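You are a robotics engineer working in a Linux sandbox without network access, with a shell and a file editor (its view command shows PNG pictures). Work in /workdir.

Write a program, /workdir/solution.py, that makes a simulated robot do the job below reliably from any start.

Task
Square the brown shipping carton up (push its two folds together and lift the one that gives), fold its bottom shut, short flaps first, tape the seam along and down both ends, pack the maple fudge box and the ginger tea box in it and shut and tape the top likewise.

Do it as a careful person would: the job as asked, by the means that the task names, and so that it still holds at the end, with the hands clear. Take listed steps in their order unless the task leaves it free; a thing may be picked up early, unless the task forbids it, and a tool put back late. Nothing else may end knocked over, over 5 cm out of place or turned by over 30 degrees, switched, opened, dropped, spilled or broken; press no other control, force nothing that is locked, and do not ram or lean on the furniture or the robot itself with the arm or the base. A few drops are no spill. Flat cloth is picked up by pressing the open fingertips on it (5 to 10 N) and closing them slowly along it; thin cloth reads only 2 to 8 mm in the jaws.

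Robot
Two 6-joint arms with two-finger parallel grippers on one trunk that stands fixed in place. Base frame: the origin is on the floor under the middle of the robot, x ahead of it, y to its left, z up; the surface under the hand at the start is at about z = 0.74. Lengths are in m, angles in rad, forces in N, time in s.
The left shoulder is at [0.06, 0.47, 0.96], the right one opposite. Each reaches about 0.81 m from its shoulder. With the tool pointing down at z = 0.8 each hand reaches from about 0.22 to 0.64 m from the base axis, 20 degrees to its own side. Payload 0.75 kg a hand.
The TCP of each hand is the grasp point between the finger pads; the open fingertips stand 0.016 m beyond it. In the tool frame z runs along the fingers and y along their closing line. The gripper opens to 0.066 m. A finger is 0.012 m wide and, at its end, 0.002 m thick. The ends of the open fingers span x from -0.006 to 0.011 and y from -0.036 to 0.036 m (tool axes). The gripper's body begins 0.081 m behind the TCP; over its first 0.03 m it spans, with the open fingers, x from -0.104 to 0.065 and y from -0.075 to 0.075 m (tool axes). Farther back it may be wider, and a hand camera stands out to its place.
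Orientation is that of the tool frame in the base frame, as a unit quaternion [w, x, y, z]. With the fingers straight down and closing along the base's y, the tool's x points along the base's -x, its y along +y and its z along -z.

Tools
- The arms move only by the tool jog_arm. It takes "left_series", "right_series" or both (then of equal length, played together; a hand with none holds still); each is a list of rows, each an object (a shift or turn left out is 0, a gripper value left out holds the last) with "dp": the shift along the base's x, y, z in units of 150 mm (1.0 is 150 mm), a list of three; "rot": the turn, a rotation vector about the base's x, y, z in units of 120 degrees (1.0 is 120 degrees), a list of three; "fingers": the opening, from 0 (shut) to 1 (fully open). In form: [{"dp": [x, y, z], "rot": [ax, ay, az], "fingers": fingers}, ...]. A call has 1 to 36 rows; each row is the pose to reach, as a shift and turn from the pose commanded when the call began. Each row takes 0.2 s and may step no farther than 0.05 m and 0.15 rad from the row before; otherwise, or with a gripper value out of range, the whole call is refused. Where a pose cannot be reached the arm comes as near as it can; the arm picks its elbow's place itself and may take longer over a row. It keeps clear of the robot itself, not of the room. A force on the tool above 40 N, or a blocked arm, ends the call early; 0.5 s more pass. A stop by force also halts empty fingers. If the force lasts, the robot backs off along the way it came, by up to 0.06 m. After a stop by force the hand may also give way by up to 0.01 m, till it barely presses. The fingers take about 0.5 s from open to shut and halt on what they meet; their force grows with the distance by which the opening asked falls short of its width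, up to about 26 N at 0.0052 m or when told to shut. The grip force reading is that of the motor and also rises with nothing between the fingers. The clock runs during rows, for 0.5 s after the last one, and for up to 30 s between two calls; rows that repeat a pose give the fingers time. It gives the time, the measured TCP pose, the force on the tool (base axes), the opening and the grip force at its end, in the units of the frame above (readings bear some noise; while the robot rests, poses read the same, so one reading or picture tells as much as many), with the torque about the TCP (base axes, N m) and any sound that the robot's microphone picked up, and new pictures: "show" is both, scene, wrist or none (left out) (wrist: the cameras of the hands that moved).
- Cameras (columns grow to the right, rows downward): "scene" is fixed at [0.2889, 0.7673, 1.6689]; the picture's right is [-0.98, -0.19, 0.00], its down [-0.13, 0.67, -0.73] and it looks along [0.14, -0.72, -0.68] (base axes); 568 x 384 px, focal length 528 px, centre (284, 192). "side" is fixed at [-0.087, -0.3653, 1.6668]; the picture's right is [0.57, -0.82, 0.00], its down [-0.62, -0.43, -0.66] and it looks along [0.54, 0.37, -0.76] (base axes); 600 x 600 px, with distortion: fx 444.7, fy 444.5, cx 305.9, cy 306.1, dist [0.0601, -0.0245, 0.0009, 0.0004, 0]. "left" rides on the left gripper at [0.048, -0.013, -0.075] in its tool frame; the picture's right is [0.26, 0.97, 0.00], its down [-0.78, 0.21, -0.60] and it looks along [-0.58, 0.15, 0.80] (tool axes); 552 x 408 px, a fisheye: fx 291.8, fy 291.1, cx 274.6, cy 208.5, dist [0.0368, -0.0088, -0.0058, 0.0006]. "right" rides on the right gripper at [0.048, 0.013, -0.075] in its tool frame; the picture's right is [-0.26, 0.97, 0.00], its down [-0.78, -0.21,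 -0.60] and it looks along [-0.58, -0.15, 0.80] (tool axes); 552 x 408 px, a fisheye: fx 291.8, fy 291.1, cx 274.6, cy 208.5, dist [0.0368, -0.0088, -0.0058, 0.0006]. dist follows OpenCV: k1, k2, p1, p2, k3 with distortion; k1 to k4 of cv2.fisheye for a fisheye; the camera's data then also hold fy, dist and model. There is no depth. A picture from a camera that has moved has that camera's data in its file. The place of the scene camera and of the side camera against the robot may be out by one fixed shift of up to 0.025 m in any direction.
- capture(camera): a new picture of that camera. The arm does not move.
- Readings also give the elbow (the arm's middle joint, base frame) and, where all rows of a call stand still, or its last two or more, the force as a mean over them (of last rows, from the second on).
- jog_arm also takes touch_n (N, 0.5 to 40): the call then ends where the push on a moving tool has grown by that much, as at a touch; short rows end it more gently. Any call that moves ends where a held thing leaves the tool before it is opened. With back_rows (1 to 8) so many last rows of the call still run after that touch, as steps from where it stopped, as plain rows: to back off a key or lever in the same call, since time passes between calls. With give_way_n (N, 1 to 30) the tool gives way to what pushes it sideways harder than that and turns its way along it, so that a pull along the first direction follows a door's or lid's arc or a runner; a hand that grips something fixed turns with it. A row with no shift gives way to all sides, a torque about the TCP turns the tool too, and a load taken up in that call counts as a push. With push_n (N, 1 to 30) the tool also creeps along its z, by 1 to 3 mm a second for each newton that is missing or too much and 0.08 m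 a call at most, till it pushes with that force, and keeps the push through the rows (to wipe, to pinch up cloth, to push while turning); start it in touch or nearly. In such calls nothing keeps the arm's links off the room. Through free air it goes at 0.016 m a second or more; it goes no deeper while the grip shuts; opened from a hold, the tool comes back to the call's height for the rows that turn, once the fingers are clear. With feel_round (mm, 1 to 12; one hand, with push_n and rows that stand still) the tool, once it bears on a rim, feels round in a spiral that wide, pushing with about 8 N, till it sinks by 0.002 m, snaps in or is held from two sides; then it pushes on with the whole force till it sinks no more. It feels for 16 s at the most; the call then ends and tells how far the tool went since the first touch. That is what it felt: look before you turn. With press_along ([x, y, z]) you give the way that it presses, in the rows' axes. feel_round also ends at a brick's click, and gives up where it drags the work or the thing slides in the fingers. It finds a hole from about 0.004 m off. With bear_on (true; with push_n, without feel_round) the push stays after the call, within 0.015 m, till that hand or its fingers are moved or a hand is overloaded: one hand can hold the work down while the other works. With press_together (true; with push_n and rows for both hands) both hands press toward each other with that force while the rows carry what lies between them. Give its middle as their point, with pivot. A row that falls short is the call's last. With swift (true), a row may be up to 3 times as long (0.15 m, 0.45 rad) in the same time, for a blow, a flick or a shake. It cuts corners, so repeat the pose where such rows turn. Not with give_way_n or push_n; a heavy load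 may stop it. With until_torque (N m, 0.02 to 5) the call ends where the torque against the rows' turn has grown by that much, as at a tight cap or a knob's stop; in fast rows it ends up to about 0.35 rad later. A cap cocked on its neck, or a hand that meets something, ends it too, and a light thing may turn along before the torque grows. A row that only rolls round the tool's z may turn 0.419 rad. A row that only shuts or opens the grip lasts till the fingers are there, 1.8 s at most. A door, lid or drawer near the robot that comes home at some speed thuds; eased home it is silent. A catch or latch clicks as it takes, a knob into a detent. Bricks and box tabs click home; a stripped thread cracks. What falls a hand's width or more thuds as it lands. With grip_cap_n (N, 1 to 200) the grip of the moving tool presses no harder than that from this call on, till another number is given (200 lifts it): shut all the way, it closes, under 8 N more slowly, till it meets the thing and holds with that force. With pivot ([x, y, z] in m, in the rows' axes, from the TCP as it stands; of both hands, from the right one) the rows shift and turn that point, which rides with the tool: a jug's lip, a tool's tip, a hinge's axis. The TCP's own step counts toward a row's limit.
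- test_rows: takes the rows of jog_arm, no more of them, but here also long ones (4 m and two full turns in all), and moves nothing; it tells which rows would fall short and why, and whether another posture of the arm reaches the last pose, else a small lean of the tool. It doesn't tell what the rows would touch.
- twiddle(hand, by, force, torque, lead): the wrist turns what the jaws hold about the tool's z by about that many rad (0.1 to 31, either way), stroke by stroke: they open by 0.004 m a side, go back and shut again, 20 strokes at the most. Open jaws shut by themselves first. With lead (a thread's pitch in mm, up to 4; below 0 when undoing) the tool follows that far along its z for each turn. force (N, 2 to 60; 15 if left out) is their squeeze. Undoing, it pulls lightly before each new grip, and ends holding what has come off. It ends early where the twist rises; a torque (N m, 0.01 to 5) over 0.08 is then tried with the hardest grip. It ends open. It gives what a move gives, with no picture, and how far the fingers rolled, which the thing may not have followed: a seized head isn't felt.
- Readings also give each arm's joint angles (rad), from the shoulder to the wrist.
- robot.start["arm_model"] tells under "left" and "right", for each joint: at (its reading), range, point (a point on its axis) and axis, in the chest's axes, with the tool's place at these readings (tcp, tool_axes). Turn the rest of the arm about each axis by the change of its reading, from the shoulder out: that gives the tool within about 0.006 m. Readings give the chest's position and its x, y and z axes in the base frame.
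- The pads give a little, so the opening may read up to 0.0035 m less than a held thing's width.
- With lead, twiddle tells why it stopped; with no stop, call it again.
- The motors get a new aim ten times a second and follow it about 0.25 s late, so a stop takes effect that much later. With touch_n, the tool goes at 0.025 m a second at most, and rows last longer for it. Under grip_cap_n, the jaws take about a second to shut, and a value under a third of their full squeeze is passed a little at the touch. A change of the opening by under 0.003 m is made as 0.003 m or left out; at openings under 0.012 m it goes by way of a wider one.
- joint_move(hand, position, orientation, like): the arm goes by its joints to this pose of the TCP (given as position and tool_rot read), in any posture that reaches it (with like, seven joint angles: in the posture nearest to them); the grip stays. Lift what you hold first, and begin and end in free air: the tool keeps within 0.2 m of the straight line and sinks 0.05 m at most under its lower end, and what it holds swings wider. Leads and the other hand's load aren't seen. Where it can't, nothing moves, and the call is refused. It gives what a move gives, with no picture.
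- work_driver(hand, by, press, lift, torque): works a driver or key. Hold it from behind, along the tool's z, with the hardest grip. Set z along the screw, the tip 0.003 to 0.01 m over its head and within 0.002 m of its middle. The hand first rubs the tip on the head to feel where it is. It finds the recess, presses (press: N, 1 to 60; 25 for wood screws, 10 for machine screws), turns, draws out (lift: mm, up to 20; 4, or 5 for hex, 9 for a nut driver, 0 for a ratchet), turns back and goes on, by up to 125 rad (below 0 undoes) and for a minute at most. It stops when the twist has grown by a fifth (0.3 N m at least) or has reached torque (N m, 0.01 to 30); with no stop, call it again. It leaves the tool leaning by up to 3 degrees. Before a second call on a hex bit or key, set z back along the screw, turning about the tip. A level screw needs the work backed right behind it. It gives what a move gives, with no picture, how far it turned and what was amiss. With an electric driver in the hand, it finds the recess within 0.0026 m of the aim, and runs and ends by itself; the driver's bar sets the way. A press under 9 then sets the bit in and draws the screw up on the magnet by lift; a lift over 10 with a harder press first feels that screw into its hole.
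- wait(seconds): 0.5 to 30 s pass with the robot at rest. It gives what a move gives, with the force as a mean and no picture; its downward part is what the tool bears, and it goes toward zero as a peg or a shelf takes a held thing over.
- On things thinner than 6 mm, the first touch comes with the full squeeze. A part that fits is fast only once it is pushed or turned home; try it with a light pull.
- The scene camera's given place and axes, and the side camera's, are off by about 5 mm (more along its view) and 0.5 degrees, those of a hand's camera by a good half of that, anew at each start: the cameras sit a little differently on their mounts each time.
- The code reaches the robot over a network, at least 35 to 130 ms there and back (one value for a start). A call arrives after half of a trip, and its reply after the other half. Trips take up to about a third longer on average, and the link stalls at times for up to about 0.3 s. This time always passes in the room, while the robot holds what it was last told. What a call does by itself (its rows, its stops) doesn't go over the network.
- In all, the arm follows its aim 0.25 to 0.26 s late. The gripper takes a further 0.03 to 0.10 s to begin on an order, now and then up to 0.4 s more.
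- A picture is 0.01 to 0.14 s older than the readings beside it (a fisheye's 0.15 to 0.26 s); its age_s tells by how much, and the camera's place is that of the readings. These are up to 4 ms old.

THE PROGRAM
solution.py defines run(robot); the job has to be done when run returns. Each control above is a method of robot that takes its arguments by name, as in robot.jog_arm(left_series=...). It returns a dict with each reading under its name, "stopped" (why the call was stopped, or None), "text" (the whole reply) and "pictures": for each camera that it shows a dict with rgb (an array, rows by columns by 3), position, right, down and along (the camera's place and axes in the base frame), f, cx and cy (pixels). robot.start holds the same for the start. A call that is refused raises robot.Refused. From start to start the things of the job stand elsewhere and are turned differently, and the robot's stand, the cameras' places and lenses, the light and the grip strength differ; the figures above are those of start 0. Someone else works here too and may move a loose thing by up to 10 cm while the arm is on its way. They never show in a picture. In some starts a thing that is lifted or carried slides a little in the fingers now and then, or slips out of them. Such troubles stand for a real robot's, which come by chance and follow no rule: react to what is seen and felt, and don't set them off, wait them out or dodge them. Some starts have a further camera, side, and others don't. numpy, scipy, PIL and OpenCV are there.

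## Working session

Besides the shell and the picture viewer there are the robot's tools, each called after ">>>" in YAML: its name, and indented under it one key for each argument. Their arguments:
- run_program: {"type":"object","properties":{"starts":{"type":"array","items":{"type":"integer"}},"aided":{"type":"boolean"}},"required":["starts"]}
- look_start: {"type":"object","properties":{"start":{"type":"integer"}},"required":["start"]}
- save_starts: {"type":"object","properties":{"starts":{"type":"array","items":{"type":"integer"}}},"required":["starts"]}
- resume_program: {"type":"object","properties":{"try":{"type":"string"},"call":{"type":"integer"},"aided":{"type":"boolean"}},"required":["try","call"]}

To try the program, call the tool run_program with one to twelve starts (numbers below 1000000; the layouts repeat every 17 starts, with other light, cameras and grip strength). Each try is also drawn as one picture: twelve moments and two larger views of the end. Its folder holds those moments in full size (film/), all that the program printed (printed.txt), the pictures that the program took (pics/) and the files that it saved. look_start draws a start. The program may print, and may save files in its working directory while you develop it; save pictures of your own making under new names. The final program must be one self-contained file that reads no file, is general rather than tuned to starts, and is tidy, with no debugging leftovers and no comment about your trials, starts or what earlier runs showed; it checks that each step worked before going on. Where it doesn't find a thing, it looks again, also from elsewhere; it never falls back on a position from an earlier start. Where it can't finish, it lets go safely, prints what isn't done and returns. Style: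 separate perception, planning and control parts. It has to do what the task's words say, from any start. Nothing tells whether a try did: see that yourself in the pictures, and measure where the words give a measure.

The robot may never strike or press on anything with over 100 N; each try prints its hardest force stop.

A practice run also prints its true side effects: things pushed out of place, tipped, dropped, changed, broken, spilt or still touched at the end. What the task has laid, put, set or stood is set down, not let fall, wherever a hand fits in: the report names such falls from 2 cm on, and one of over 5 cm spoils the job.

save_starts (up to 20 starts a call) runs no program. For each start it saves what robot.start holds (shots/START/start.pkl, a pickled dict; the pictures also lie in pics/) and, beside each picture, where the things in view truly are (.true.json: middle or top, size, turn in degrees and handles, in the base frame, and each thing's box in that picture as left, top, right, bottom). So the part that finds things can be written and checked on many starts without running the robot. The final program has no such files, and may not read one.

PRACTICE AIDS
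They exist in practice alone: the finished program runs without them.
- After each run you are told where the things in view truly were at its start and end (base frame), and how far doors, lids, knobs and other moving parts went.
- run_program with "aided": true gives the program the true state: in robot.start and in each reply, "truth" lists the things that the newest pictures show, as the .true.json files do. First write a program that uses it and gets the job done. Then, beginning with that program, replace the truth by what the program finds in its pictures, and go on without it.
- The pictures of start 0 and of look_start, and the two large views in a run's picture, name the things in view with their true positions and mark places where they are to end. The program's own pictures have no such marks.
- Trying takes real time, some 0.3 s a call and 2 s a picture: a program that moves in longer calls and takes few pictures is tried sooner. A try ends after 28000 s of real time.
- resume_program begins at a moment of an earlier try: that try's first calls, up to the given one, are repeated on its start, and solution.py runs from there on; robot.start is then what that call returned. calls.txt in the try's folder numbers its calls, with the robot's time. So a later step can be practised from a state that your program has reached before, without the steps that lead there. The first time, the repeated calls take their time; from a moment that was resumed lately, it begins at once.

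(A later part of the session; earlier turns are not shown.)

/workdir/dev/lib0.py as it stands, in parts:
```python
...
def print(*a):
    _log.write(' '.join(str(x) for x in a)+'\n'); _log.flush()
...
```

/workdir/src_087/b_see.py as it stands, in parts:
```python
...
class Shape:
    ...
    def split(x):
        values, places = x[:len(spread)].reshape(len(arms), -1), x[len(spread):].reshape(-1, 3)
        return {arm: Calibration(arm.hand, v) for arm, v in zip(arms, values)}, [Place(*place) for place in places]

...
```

View /workdir/runs/087_start77/film.png

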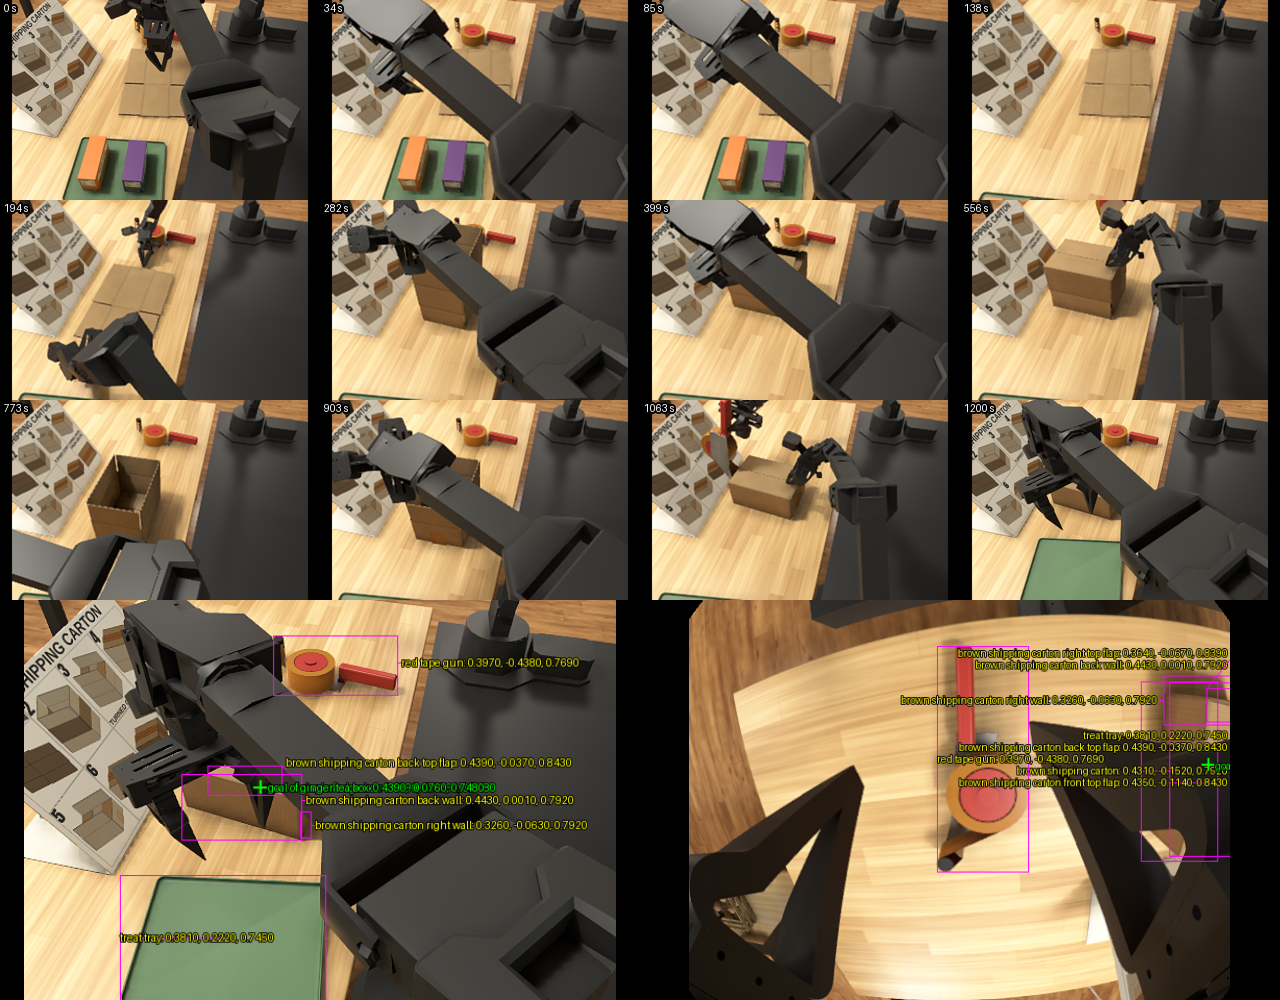

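```bash
cd /workdir; cat runs/087_start77/printed.txt; echo ------; cat runs/087_start69/printed.txt; ls runs/087_start77/film
```

```text
Setback while trying to tape the bottom: the long flaps spring back too far
Setback while trying to tape the bottom: the long flaps spring back too far
Setback while trying to tape the bottom: the long flaps spring back too far
The carton is packed and taped.
------
The carton is packed and taped.
00_0s.png
01_34s.png
02_85s.png
03_138s.png
04_194s.png
05_282s.png
06_399s.png
07_556s.png
08_773s.png
09_903s.png
10_1063s.png
11_1200s.png
```

```bash
cd /workdir; for s in 67 68 69 70 71 72 73 74 75 76 77 78; do echo "== $s: $(ls runs/087_start$s/pics | wc -l) pics; last: $(ls runs/087_start$s/pics | grep png | tail -8 | tr '\n' ' ')"; tail -2 runs/087_start$s/calls.txt | cut -c1-150; cat runs/087_start$s/printed.txt | tail -2; done; cat dev/ps.py; sed -n '/^def run/,$p' solution.py
```

```text
== 67: 268 pics; last: 624_left.png 625_right.png 629_left.png 630_right.png 635_left.png 640_left.png 650_left.png 654_right.png 
600 1083.3 s wait
601 1083.3 s capture
The carton is packed and taped.
== 68: 276 pics; last: 631_right.png 637_left.png 645_left.png 646_right.png 649_left.png 653_left.png 663_left.png 666_right.png 
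612 1118.0 s wait
613 1118.0 s capture
The carton is packed and taped.
== 69: 276 pics; last: 631_right.png 637_left.png 644_left.png 645_right.png 648_left.png 654_left.png 664_left.png 667_right.png 
612 1112.6 s wait
613 1112.7 s capture
The carton is packed and taped.
== 70: 264 pics; last: 607_right.png 612_left.png 619_left.png 620_right.png 623_left.png 628_left.png 639_left.png 642_right.png 
587 1120.8 s wait
588 1120.9 s capture
The carton is packed and taped.
== 71: 270 pics; last: 615_right.png 622_left.png 629_left.png 630_right.png 633_left.png 638_left.png 648_left.png 651_right.png 
598 1136.3 s wait
599 1136.4 s capture
The carton is packed and taped.
== 72: 260 pics; last: 603_left.png 604_right.png 608_left.png 609_right.png 613_left.png 618_left.png 629_left.png 633_right.png 
578 1054.7 s wait
579 1054.8 s capture
The carton is packed and taped.
== 73: 276 pics; last: 634_right.png 640_left.png 648_left.png 649_right.png 652_left.png 657_left.png 667_left.png 670_right.png 
616 1138.9 s wait
617 1139.0 s capture
The carton is packed and taped.
== 74: 260 pics; last: 609_left.png 610_right.png 615_left.png 616_right.png 620_left.png 624_left.png 634_left.png 638_right.png 
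585 1061.9 s wait
586 1062.0 s capture
The carton is packed and taped.
== 75: 276 pics; last: 631_right.png 637_left.png 644_left.png 645_right.png 648_left.png 653_left.png 664_left.png 667_right.png 
613 1107.0 s wait
614 1107.0 s capture
The carton is packed and taped.
== 76: 260 pics; last: 601_left.png 602_right.png 606_left.png 607_right.png 611_left.png 616_left.png 627_left.png 631_right.png 
577 1065.3 s wait
578 1065.4 s capture
The carton is packed and taped.
== 77: 302 pics; last: 687_left.png 688_right.png 692_left.png 693_right.png 697_left.png 702_left.png 713_left.png 717_right.png 
662 1199.8 s wait
663 1199.8 s capture
Setback while trying to tape the bottom: the long flaps spring back too far
The carton is packed and taped.
== 78: 276 pics; last: 623_right.png 629_left.png 637_left.png 638_right.png 641_left.png 645_left.png 655_left.png 658_right.png 
604 1127.4 s wait
605 1127.5 s capture
The carton is packed and taped.
import cv2,numpy as np,sys
# ps.py RUN:HAND:n,n,n ... -> v/a.png
ims=[]
for a in sys.argv[1:]:
    r,h,ns=a.split(':')
    for n in ns.split(','):
        im=cv2.resize(cv2.imread(f'/workdir/runs/{r}/pics/{int(n):03d}_{h}.png'),(368,272),interpolation=cv2.INTER_AREA); cv2.putText(im,r[-2:]+':'+n,(8,24),0,.7,(0,255,255),2); ims.append(im)
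ims+=[0*ims[0]]*(-len(ims)%4)
cv2.imwrite('/workdir/v/a.png',np.vstack([np.hstack(ims[i:i+4]) for i in range(0,len(ims),4)]))
def run(robot):
    job = Job(robot)
    steps = job.steps()
    while steps and job.attempt(*steps[0]):
        del steps[0]
    print('Not done: ' + ', '.join(name for name, _ in steps) if steps else 'The carton is packed and taped.')
```

```bash
cd /workdir; grep -n "^class \|^def \|    def " solution.py | sed -n '120,260p'; grep -n "#" solution.py | wc -l; grep -n -i "start[0-9]\|trial\|debug\|open(\|pickle\|truth\|imwrite" solution.py
```

```text
881:def plan_drag(flat, goal):
883:    def press(hand, x, y, pitch):
894:    def leg(stage, **pace):
904:def plan_square(flat):
909:    def left(push, z, bearing=0):
913:    def right(angle, radius, push=0.0, bearing=0):
918:    def lift(*stages):
935:def plan_stand(flat, angle, goal):
943:    def tipped(t, clearance):
954:def flap_push(carton, height, wall, angle, radius, aside, torque, R, grip=0, finger=0.0):
965:def plan_short_flaps(carton, height):
973:    def push(wall, angle, creep, *hand):
977:    def left(angle):
982:    def right(angle):
996:def plan_first_long_flap(carton, height, rest, goal):
1000:    def at(angle, grip=0):
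1012:def long_flap_sweep(carton, height, wall, rest, aside, R):
1014:    def at(angle):
1026:def plan_second_long_flap(carton, height):
1031:def plan_crease(carton, height, rest):
1045:def gun_pose(grasp, roller, travel, lean, force=ZERO, pry=0):
1056:def gun_grip(gun, grasp=GUN_GRASP):
1061:def gun_lift(gun, grasp):
1071:def plan_take_gun(gun):
1080:def plan_return_gun(gun, grasp):
1088:def handle_grips(gun, shape):
1094:def plan_by_handle(gun, shape, path):
1096:    def leant(way):
1110:def plan_slide_gun(gun, shape, goal):
1118:def plan_topple_gun(gun, shape):
1125:def clearance(way, carton, height):
1132:def plan_draw_gun(gun, shape, carton, height):
1137:    def merit(way):
1147:def plan_flip_gun(gun):
1151:    def pose(angle, roll):
1165:def plan_fetch_gun(gun, shape, home, carton, height):
1177:def plan_close_seam(carton, height):
1181:    def press(z, grip, force):
1191:def plan_steady(carton, height):
1201:def plan_tape(carton, height, grasp):
1207:    def roller(x, z, lean, force=ZERO, pry=0):
1210:    def leg(*right, left=(), step=0.004, turn=0.05, settle=0):
1237:def plan_abandon_strip(pose, carton, height, grasp):
1243:def plan_turn_over(carton, goal):
1247:    def hand(side, middle, roll, pitch=0, gap=0.0, force=7):
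1252:    def leg(*stages, **pace):
1264:def plan_by_flap(hand, path):
1266:    def leg(*ways, **pace):
1275:def plan_swing(carton, height, goal):
1281:def plan_tilt(carton):
1288:def plan_push_aside(carton, distance):
1294:def plan_right_box(box, shape, inset, force):
1301:    def at(tilt, lean, press=0, pull=0):
1314:def righting_place(box, other):
1316:    def merit(place):
1325:def free_side(box, shape, carton):
1332:def plan_take_box(box, shape):
1343:def plan_return_box(box, shape, home, upright):
1353:def plan_pack(box, shape, carton, side):
1368:def plan_put_back(plan, pose):
1384:class Setback(Exception):
1388:class Refusal(Setback):
1392:def require(condition, complaint):
1397:class Arm:
1400:    def __init__(self, hand, reply):
1406:    def read(self, reply):
1412:    def restart(self):
1418:    def pose(self):
1422:    def error(self):
1425:    def _give(self):
1439:    def order(self, way, near=None):
1446:    def row(self, way):
1452:    def steps_to(self, way, leg):
1456:    def rows_to(self, way, count):
1466:class Rig:
1469:    def __init__(self, robot):
1474:    def call(self, tool, **arguments):
1484:    def _jog(self, arms, rows, **options):
1510:    def follow(self, *legs, **options):
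1524:    def _settle(self, arms):
1531:    def _nudge(self, arm, height):
1535:    def skim(self, hand):
1542:    def unload(self, hand):
1547:    def bear(self, hand):
1552:    def sink(self, hand):
1558:    def rise(self, *hands):
1569:    def withdraw(self, hand):
1577:    def _swing(self, arm, path):
1591:    def swing_to(self, hand, path):
1603:    def enter(self, plan, *later):
1611:    def look(self, *hands):
1615:    def look_from(self, **poses):
1640:class Thing:
1646:    def __init__(self, name, shapes, hands, guess, turn, span=0.03, sure=SEEN):
1652:    def middle(self):
1656:    def shapes(self):
1660:    def fallen_over(self):
1664:    def astray(self):
1667:    def expect(self, place, *shapes):
1670:    def note(self, seen):
1674:class Job:
1675:    def __init__(self, robot):
1689:    def form(self):
1694:    def sightings(self, thing):
1703:    def search(self, thing):
1715:    def find(self, thing):
1723:    def see_carton(self):
1733:    def see_all_round(self, thing, turn):
1742:    def see_box(self, box):
1748:    def see_gun(self, gun):
1753:    def still_there(self, thing, views):
1757:    def approach(self, thing, planner, *later):
1771:    def pinch(self, plan, hand):
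1775:    def calibrate(self):
1799:    def survey(self):
1809:    def room_ahead(self):
1817:    def squaring_place(self):
1820:    def taping_place(self):
1823:    def slide_tray(self, goal, tolerance):
1838:    def clear_tray(self):
1844:    def restore_tray(self):
1860:    def align_carton(self):
1872:    def square(self):
1889:    def stand(self):
1900:    def swing(self, goal, tolerance):
1911:    def fold_short_flaps(self):
1920:    def fold(self):
1941:    def crease(self):
1958:    def close_seam(self):
1970:    def fetch_gun(self):
1985:    def take_gun(self):
1995:    def return_gun(self):
2003:    def abandon_strip(self):
2010:    def grasp(self):
2013:    def see_grasp(self):
2017:    def feel_grasp(self):
2026:    def roll(self, sounds, *legs):
2033:    def lay_strip(self):
2061:    def tape(self):
2076:    def turn_over(self):
2088:    def packed(self, box):
36
```

```bash
cd /workdir; sed -n 2033,2075p solution.py; python3 dev/ps.py 087_start67:left:624,629,635 087_start67:right:625,630 087_start77:left:687,692,697 087_start77:right:688,693 087_start69:left:644,648
```

```text
    def lay_strip(self):
        rig, place, height = self.rig, self.carton.place, self.form.height
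        wedge, steady = plan_close_seam(place, height), plan_steady(place, height)
        for leg in ('bring', 'behind'):
            self.see_grasp()
            require(self.seat.distance(GUN_GRASP, 0.02, 0.14) < 1, 'the tape gun has slid in the fingers')
            self.roll(ANYTHING, leg)
        self.roll(BEGINS, 'far_press', 'far_wall', 'far_ease')
        self.felt = X * (gun_seat(*rig.look('right'), GUN_GRASP).p - self.seat.p)
        self.roll(HOLDS, 'far_edge')
        self.feel_grasp()
        self.roll(RUNS, 'first_half')
        self.feel_grasp()
        rig.follow(wedge['leave'])
        self.roll(RUNS, 'second_half')
        self.feel_grasp()
        rig.enter(steady)
        rig.follow(steady['press'])
        self.roll(HOLDS, 'near_edge')
        rig.sink('right')
        torn = self.roll(ENDS, 'near_press', 'near_wall')[-1] == 'snap'
        self.strip_laid = True
        self.carton.expect(place, taped_carton(height))
        self.roll(ANYTHING if torn else TEARS, 'near_ease', 'tear')
        self.roll(ANYTHING, 'leave')
        self.return_gun()
        rig.follow(steady['leave'])

    def tape(self):
        if not self.strip_laid:
            self.fetch_gun()
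            self.crease()
            self.close_seam()
            self.take_gun()
            self.lay_strip()
        views, place, height = self.see_carton(), self.carton.place, self.form.height
        self.strip_laid = False
        require(tape_cover(views, place, height) > 0.85, 'the tape does not hold the whole seam')
        for view, end in zip(self.rig.look_from(**end_views(place, height)), (-1, 1)):
            require(tail_cover(view, place, height, end) > 0.7, 'the tape does not run down both ends')

    # ---- Turning and packing ----
```

View /workdir/v/a.png

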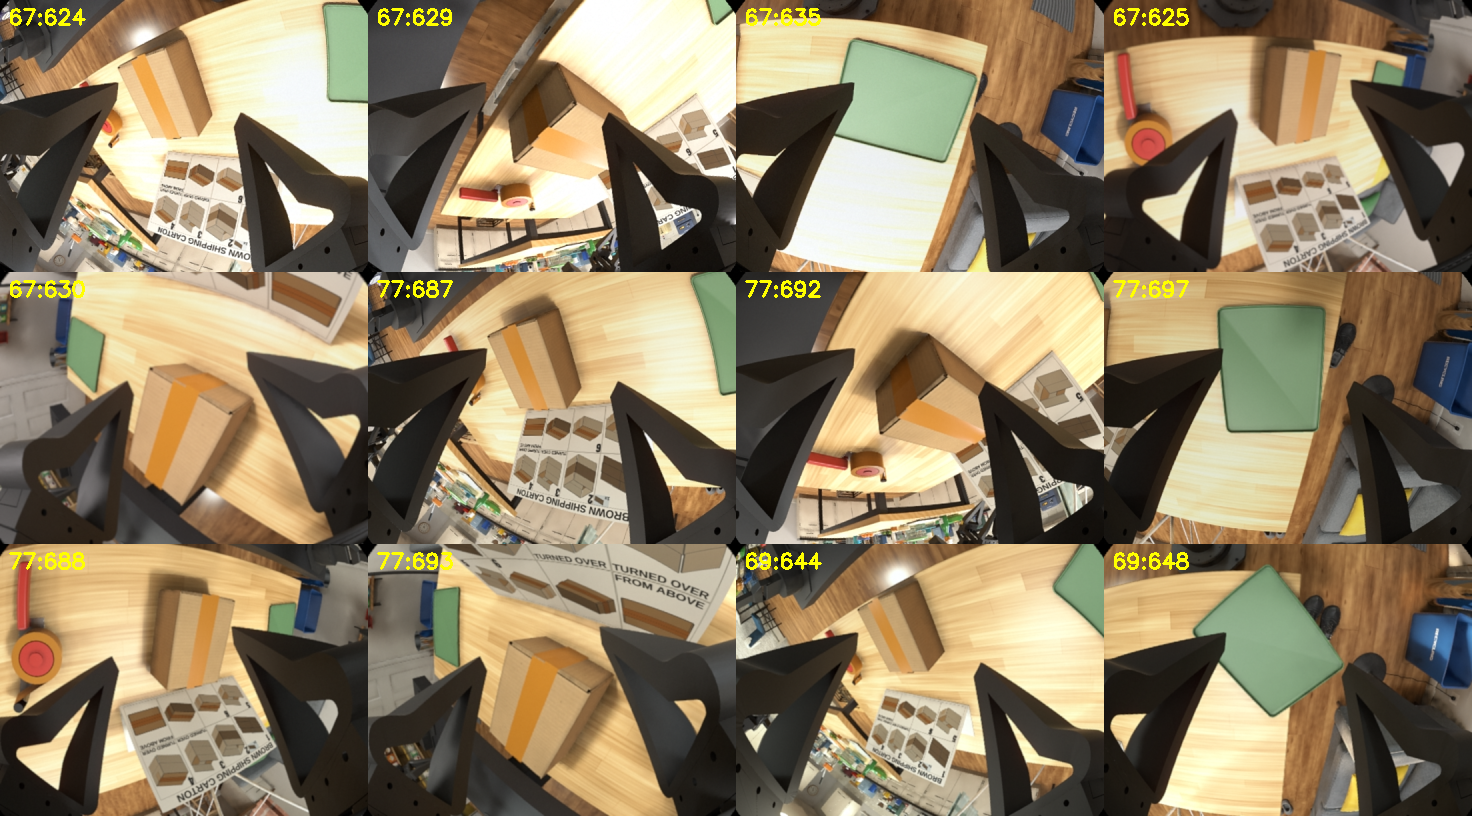

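```bash
cd /workdir; cat > dev/fin.py <<'E'
import cv2,numpy as np,glob,re
ims=[]
for s in range(67,79):
    fs=sorted(glob.glob(f'/workdir/runs/087_start{s}/pics/*.png'),key=lambda f:int(f.split('/')[-1].split('_')[0]))
    # the last right picture is the gun check; the one before it is an end view, paired with the left one just before
    r=[i for i,f in enumerate(fs) if f.endswith('right.png')][-2]
    for f in (fs[r-1],fs[r]):
        im=cv2.imread(f)[40:380,110:450]
        im=cv2.resize(im,(260,260),interpolation=cv2.INTER_AREA)
        cv2.putText(im,f'{s}:'+f.split('/')[-1][:5],(6,20),0,.6,(0,0,255),2); ims.append(im)
cv2.imwrite('/workdir/v/a.png',np.vstack([np.hstack(ims[i:i+6]) for i in range(0,24,6)]))
E
python3 dev/fin.py
```

```text
(no output)
```

View /workdir/v/a.png

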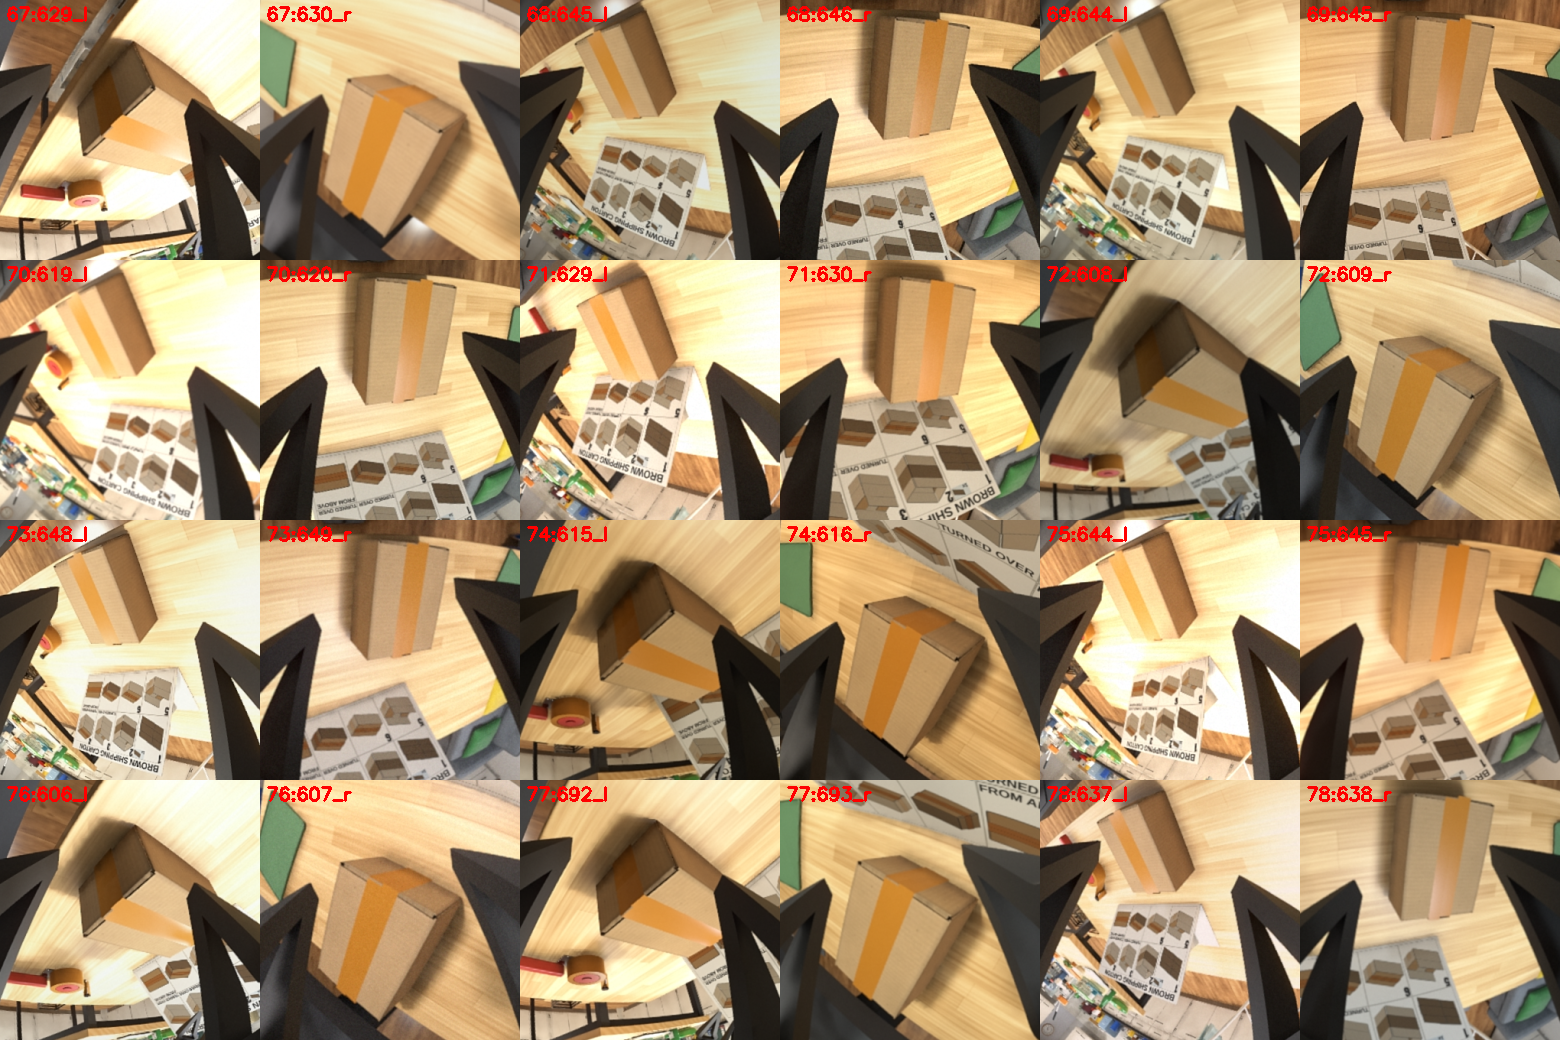

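```bash
cd /workdir; sed -n 1844,1859p solution.py; cat > dev/fin.py <<'E'
import cv2,numpy as np,glob,re
ims=[]
for s in (68,69,70,71,73,75,78):
    fs=sorted(glob.glob(f'/workdir/runs/087_start{s}/pics/*.png'),key=lambda f:int(f.split('/')[-1].split('_')[0]))
    r=[i for i,f in enumerate(fs) if f.endswith('right.png')][-3]
    for f in (fs[r-1],fs[r]):
        im=cv2.imread(f)[40:380,110:450]
        im=cv2.resize(im,(260,260),interpolation=cv2.INTER_AREA)
        cv2.putText(im,f'{s}:'+f.split('/')[-1][:5],(6,20),0,.6,(0,0,255),2); ims.append(im)
ims+=[0*ims[0]]*(-len(ims)%6)
cv2.imwrite('/workdir/v/a.png',np.vstack([np.hstack(ims[i:i+6]) for i in range(0,len(ims),6)]))
E
python3 dev/fin.py
```

```text
    def restore_tray(self):
        carton, home = self.carton, self.tray.home
        if not home:
            return
        limit = home.y - tray_half_width(home) - SIDE - 0.02
        if carton.place.y > limit:
            plan = self.approach(carton, lambda: plan_push_aside(carton.place, carton.place.y - limit + 0.02))
            self.rig.follow(plan['push'], plan['leave'])
            carton.expect(carton.place._replace(y=limit - 0.02))
            self.find(carton)
            require(carton.place.y < limit, "the carton is still in the tray's place")
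        self.find(self.tray)
        self.slide_tray(home, 0.025)

    # ---- Erecting and folding ----
```

View /workdir/v/a.png

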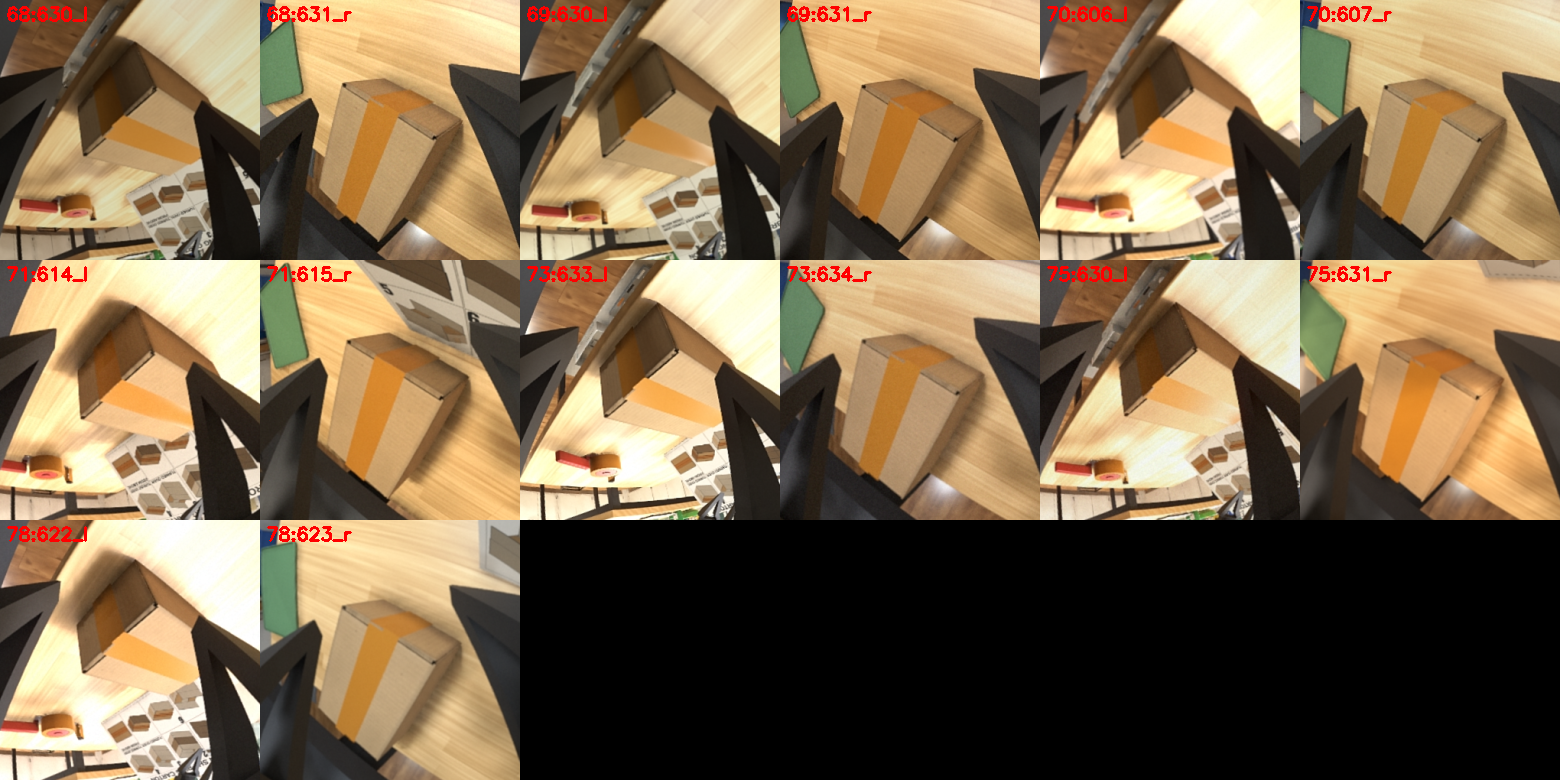

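```bash
cd /workdir; ls runs/087_start69/film; python3 - <<'E'
import cv2,numpy as np,glob
fs=sorted(glob.glob('/workdir/runs/087_start69/pics/*.png'),key=lambda f:int(f.split('/')[-1].split('_')[0]))
sel=[f for f in fs if 395<=int(f.split('/')[-1].split('_')[0])<=490]
print(len(sel))
sel=sel[::max(1,len(sel)//24)][:30]
ims=[]
for f in sel:
    im=cv2.resize(cv2.imread(f),(260,192),interpolation=cv2.INTER_AREA); cv2.putText(im,f.split('/')[-1][:5],(6,20),0,.6,(0,0,255),2); ims.append(im)
ims+=[0*ims[0]]*(-len(ims)%6)
cv2.imwrite('/workdir/v/a.png',np.vstack([np.hstack(ims[i:i+6]) for i in range(0,len(ims),6)]))
E
```

```text
00_0s.png
01_33s.png
02_83s.png
03_133s.png
04_189s.png
05_268s.png
06_371s.png
07_513s.png
08_706s.png
09_833s.png
10_975s.png
11_1113s.png
23
```

View /workdir/v/a.png

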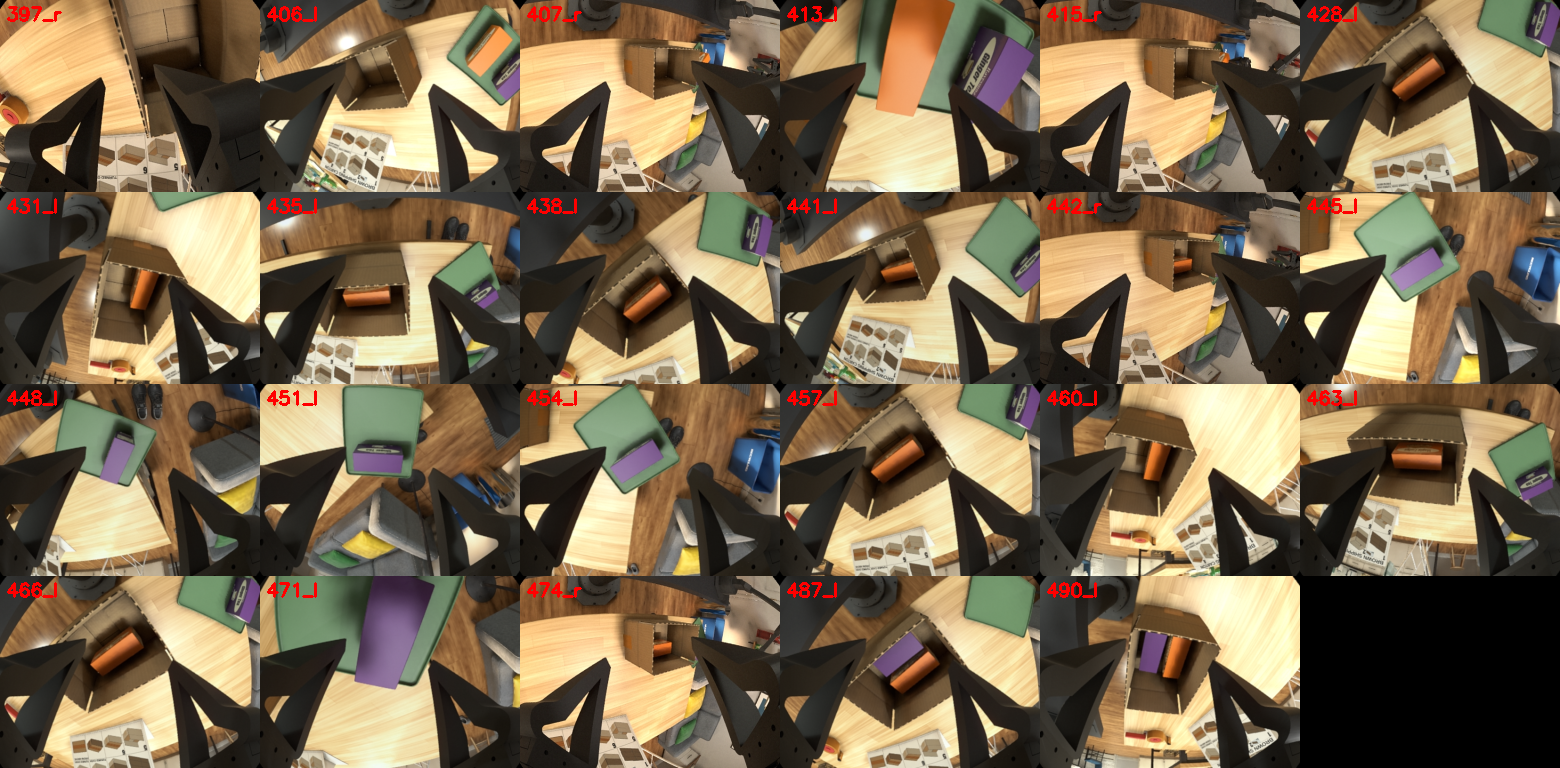

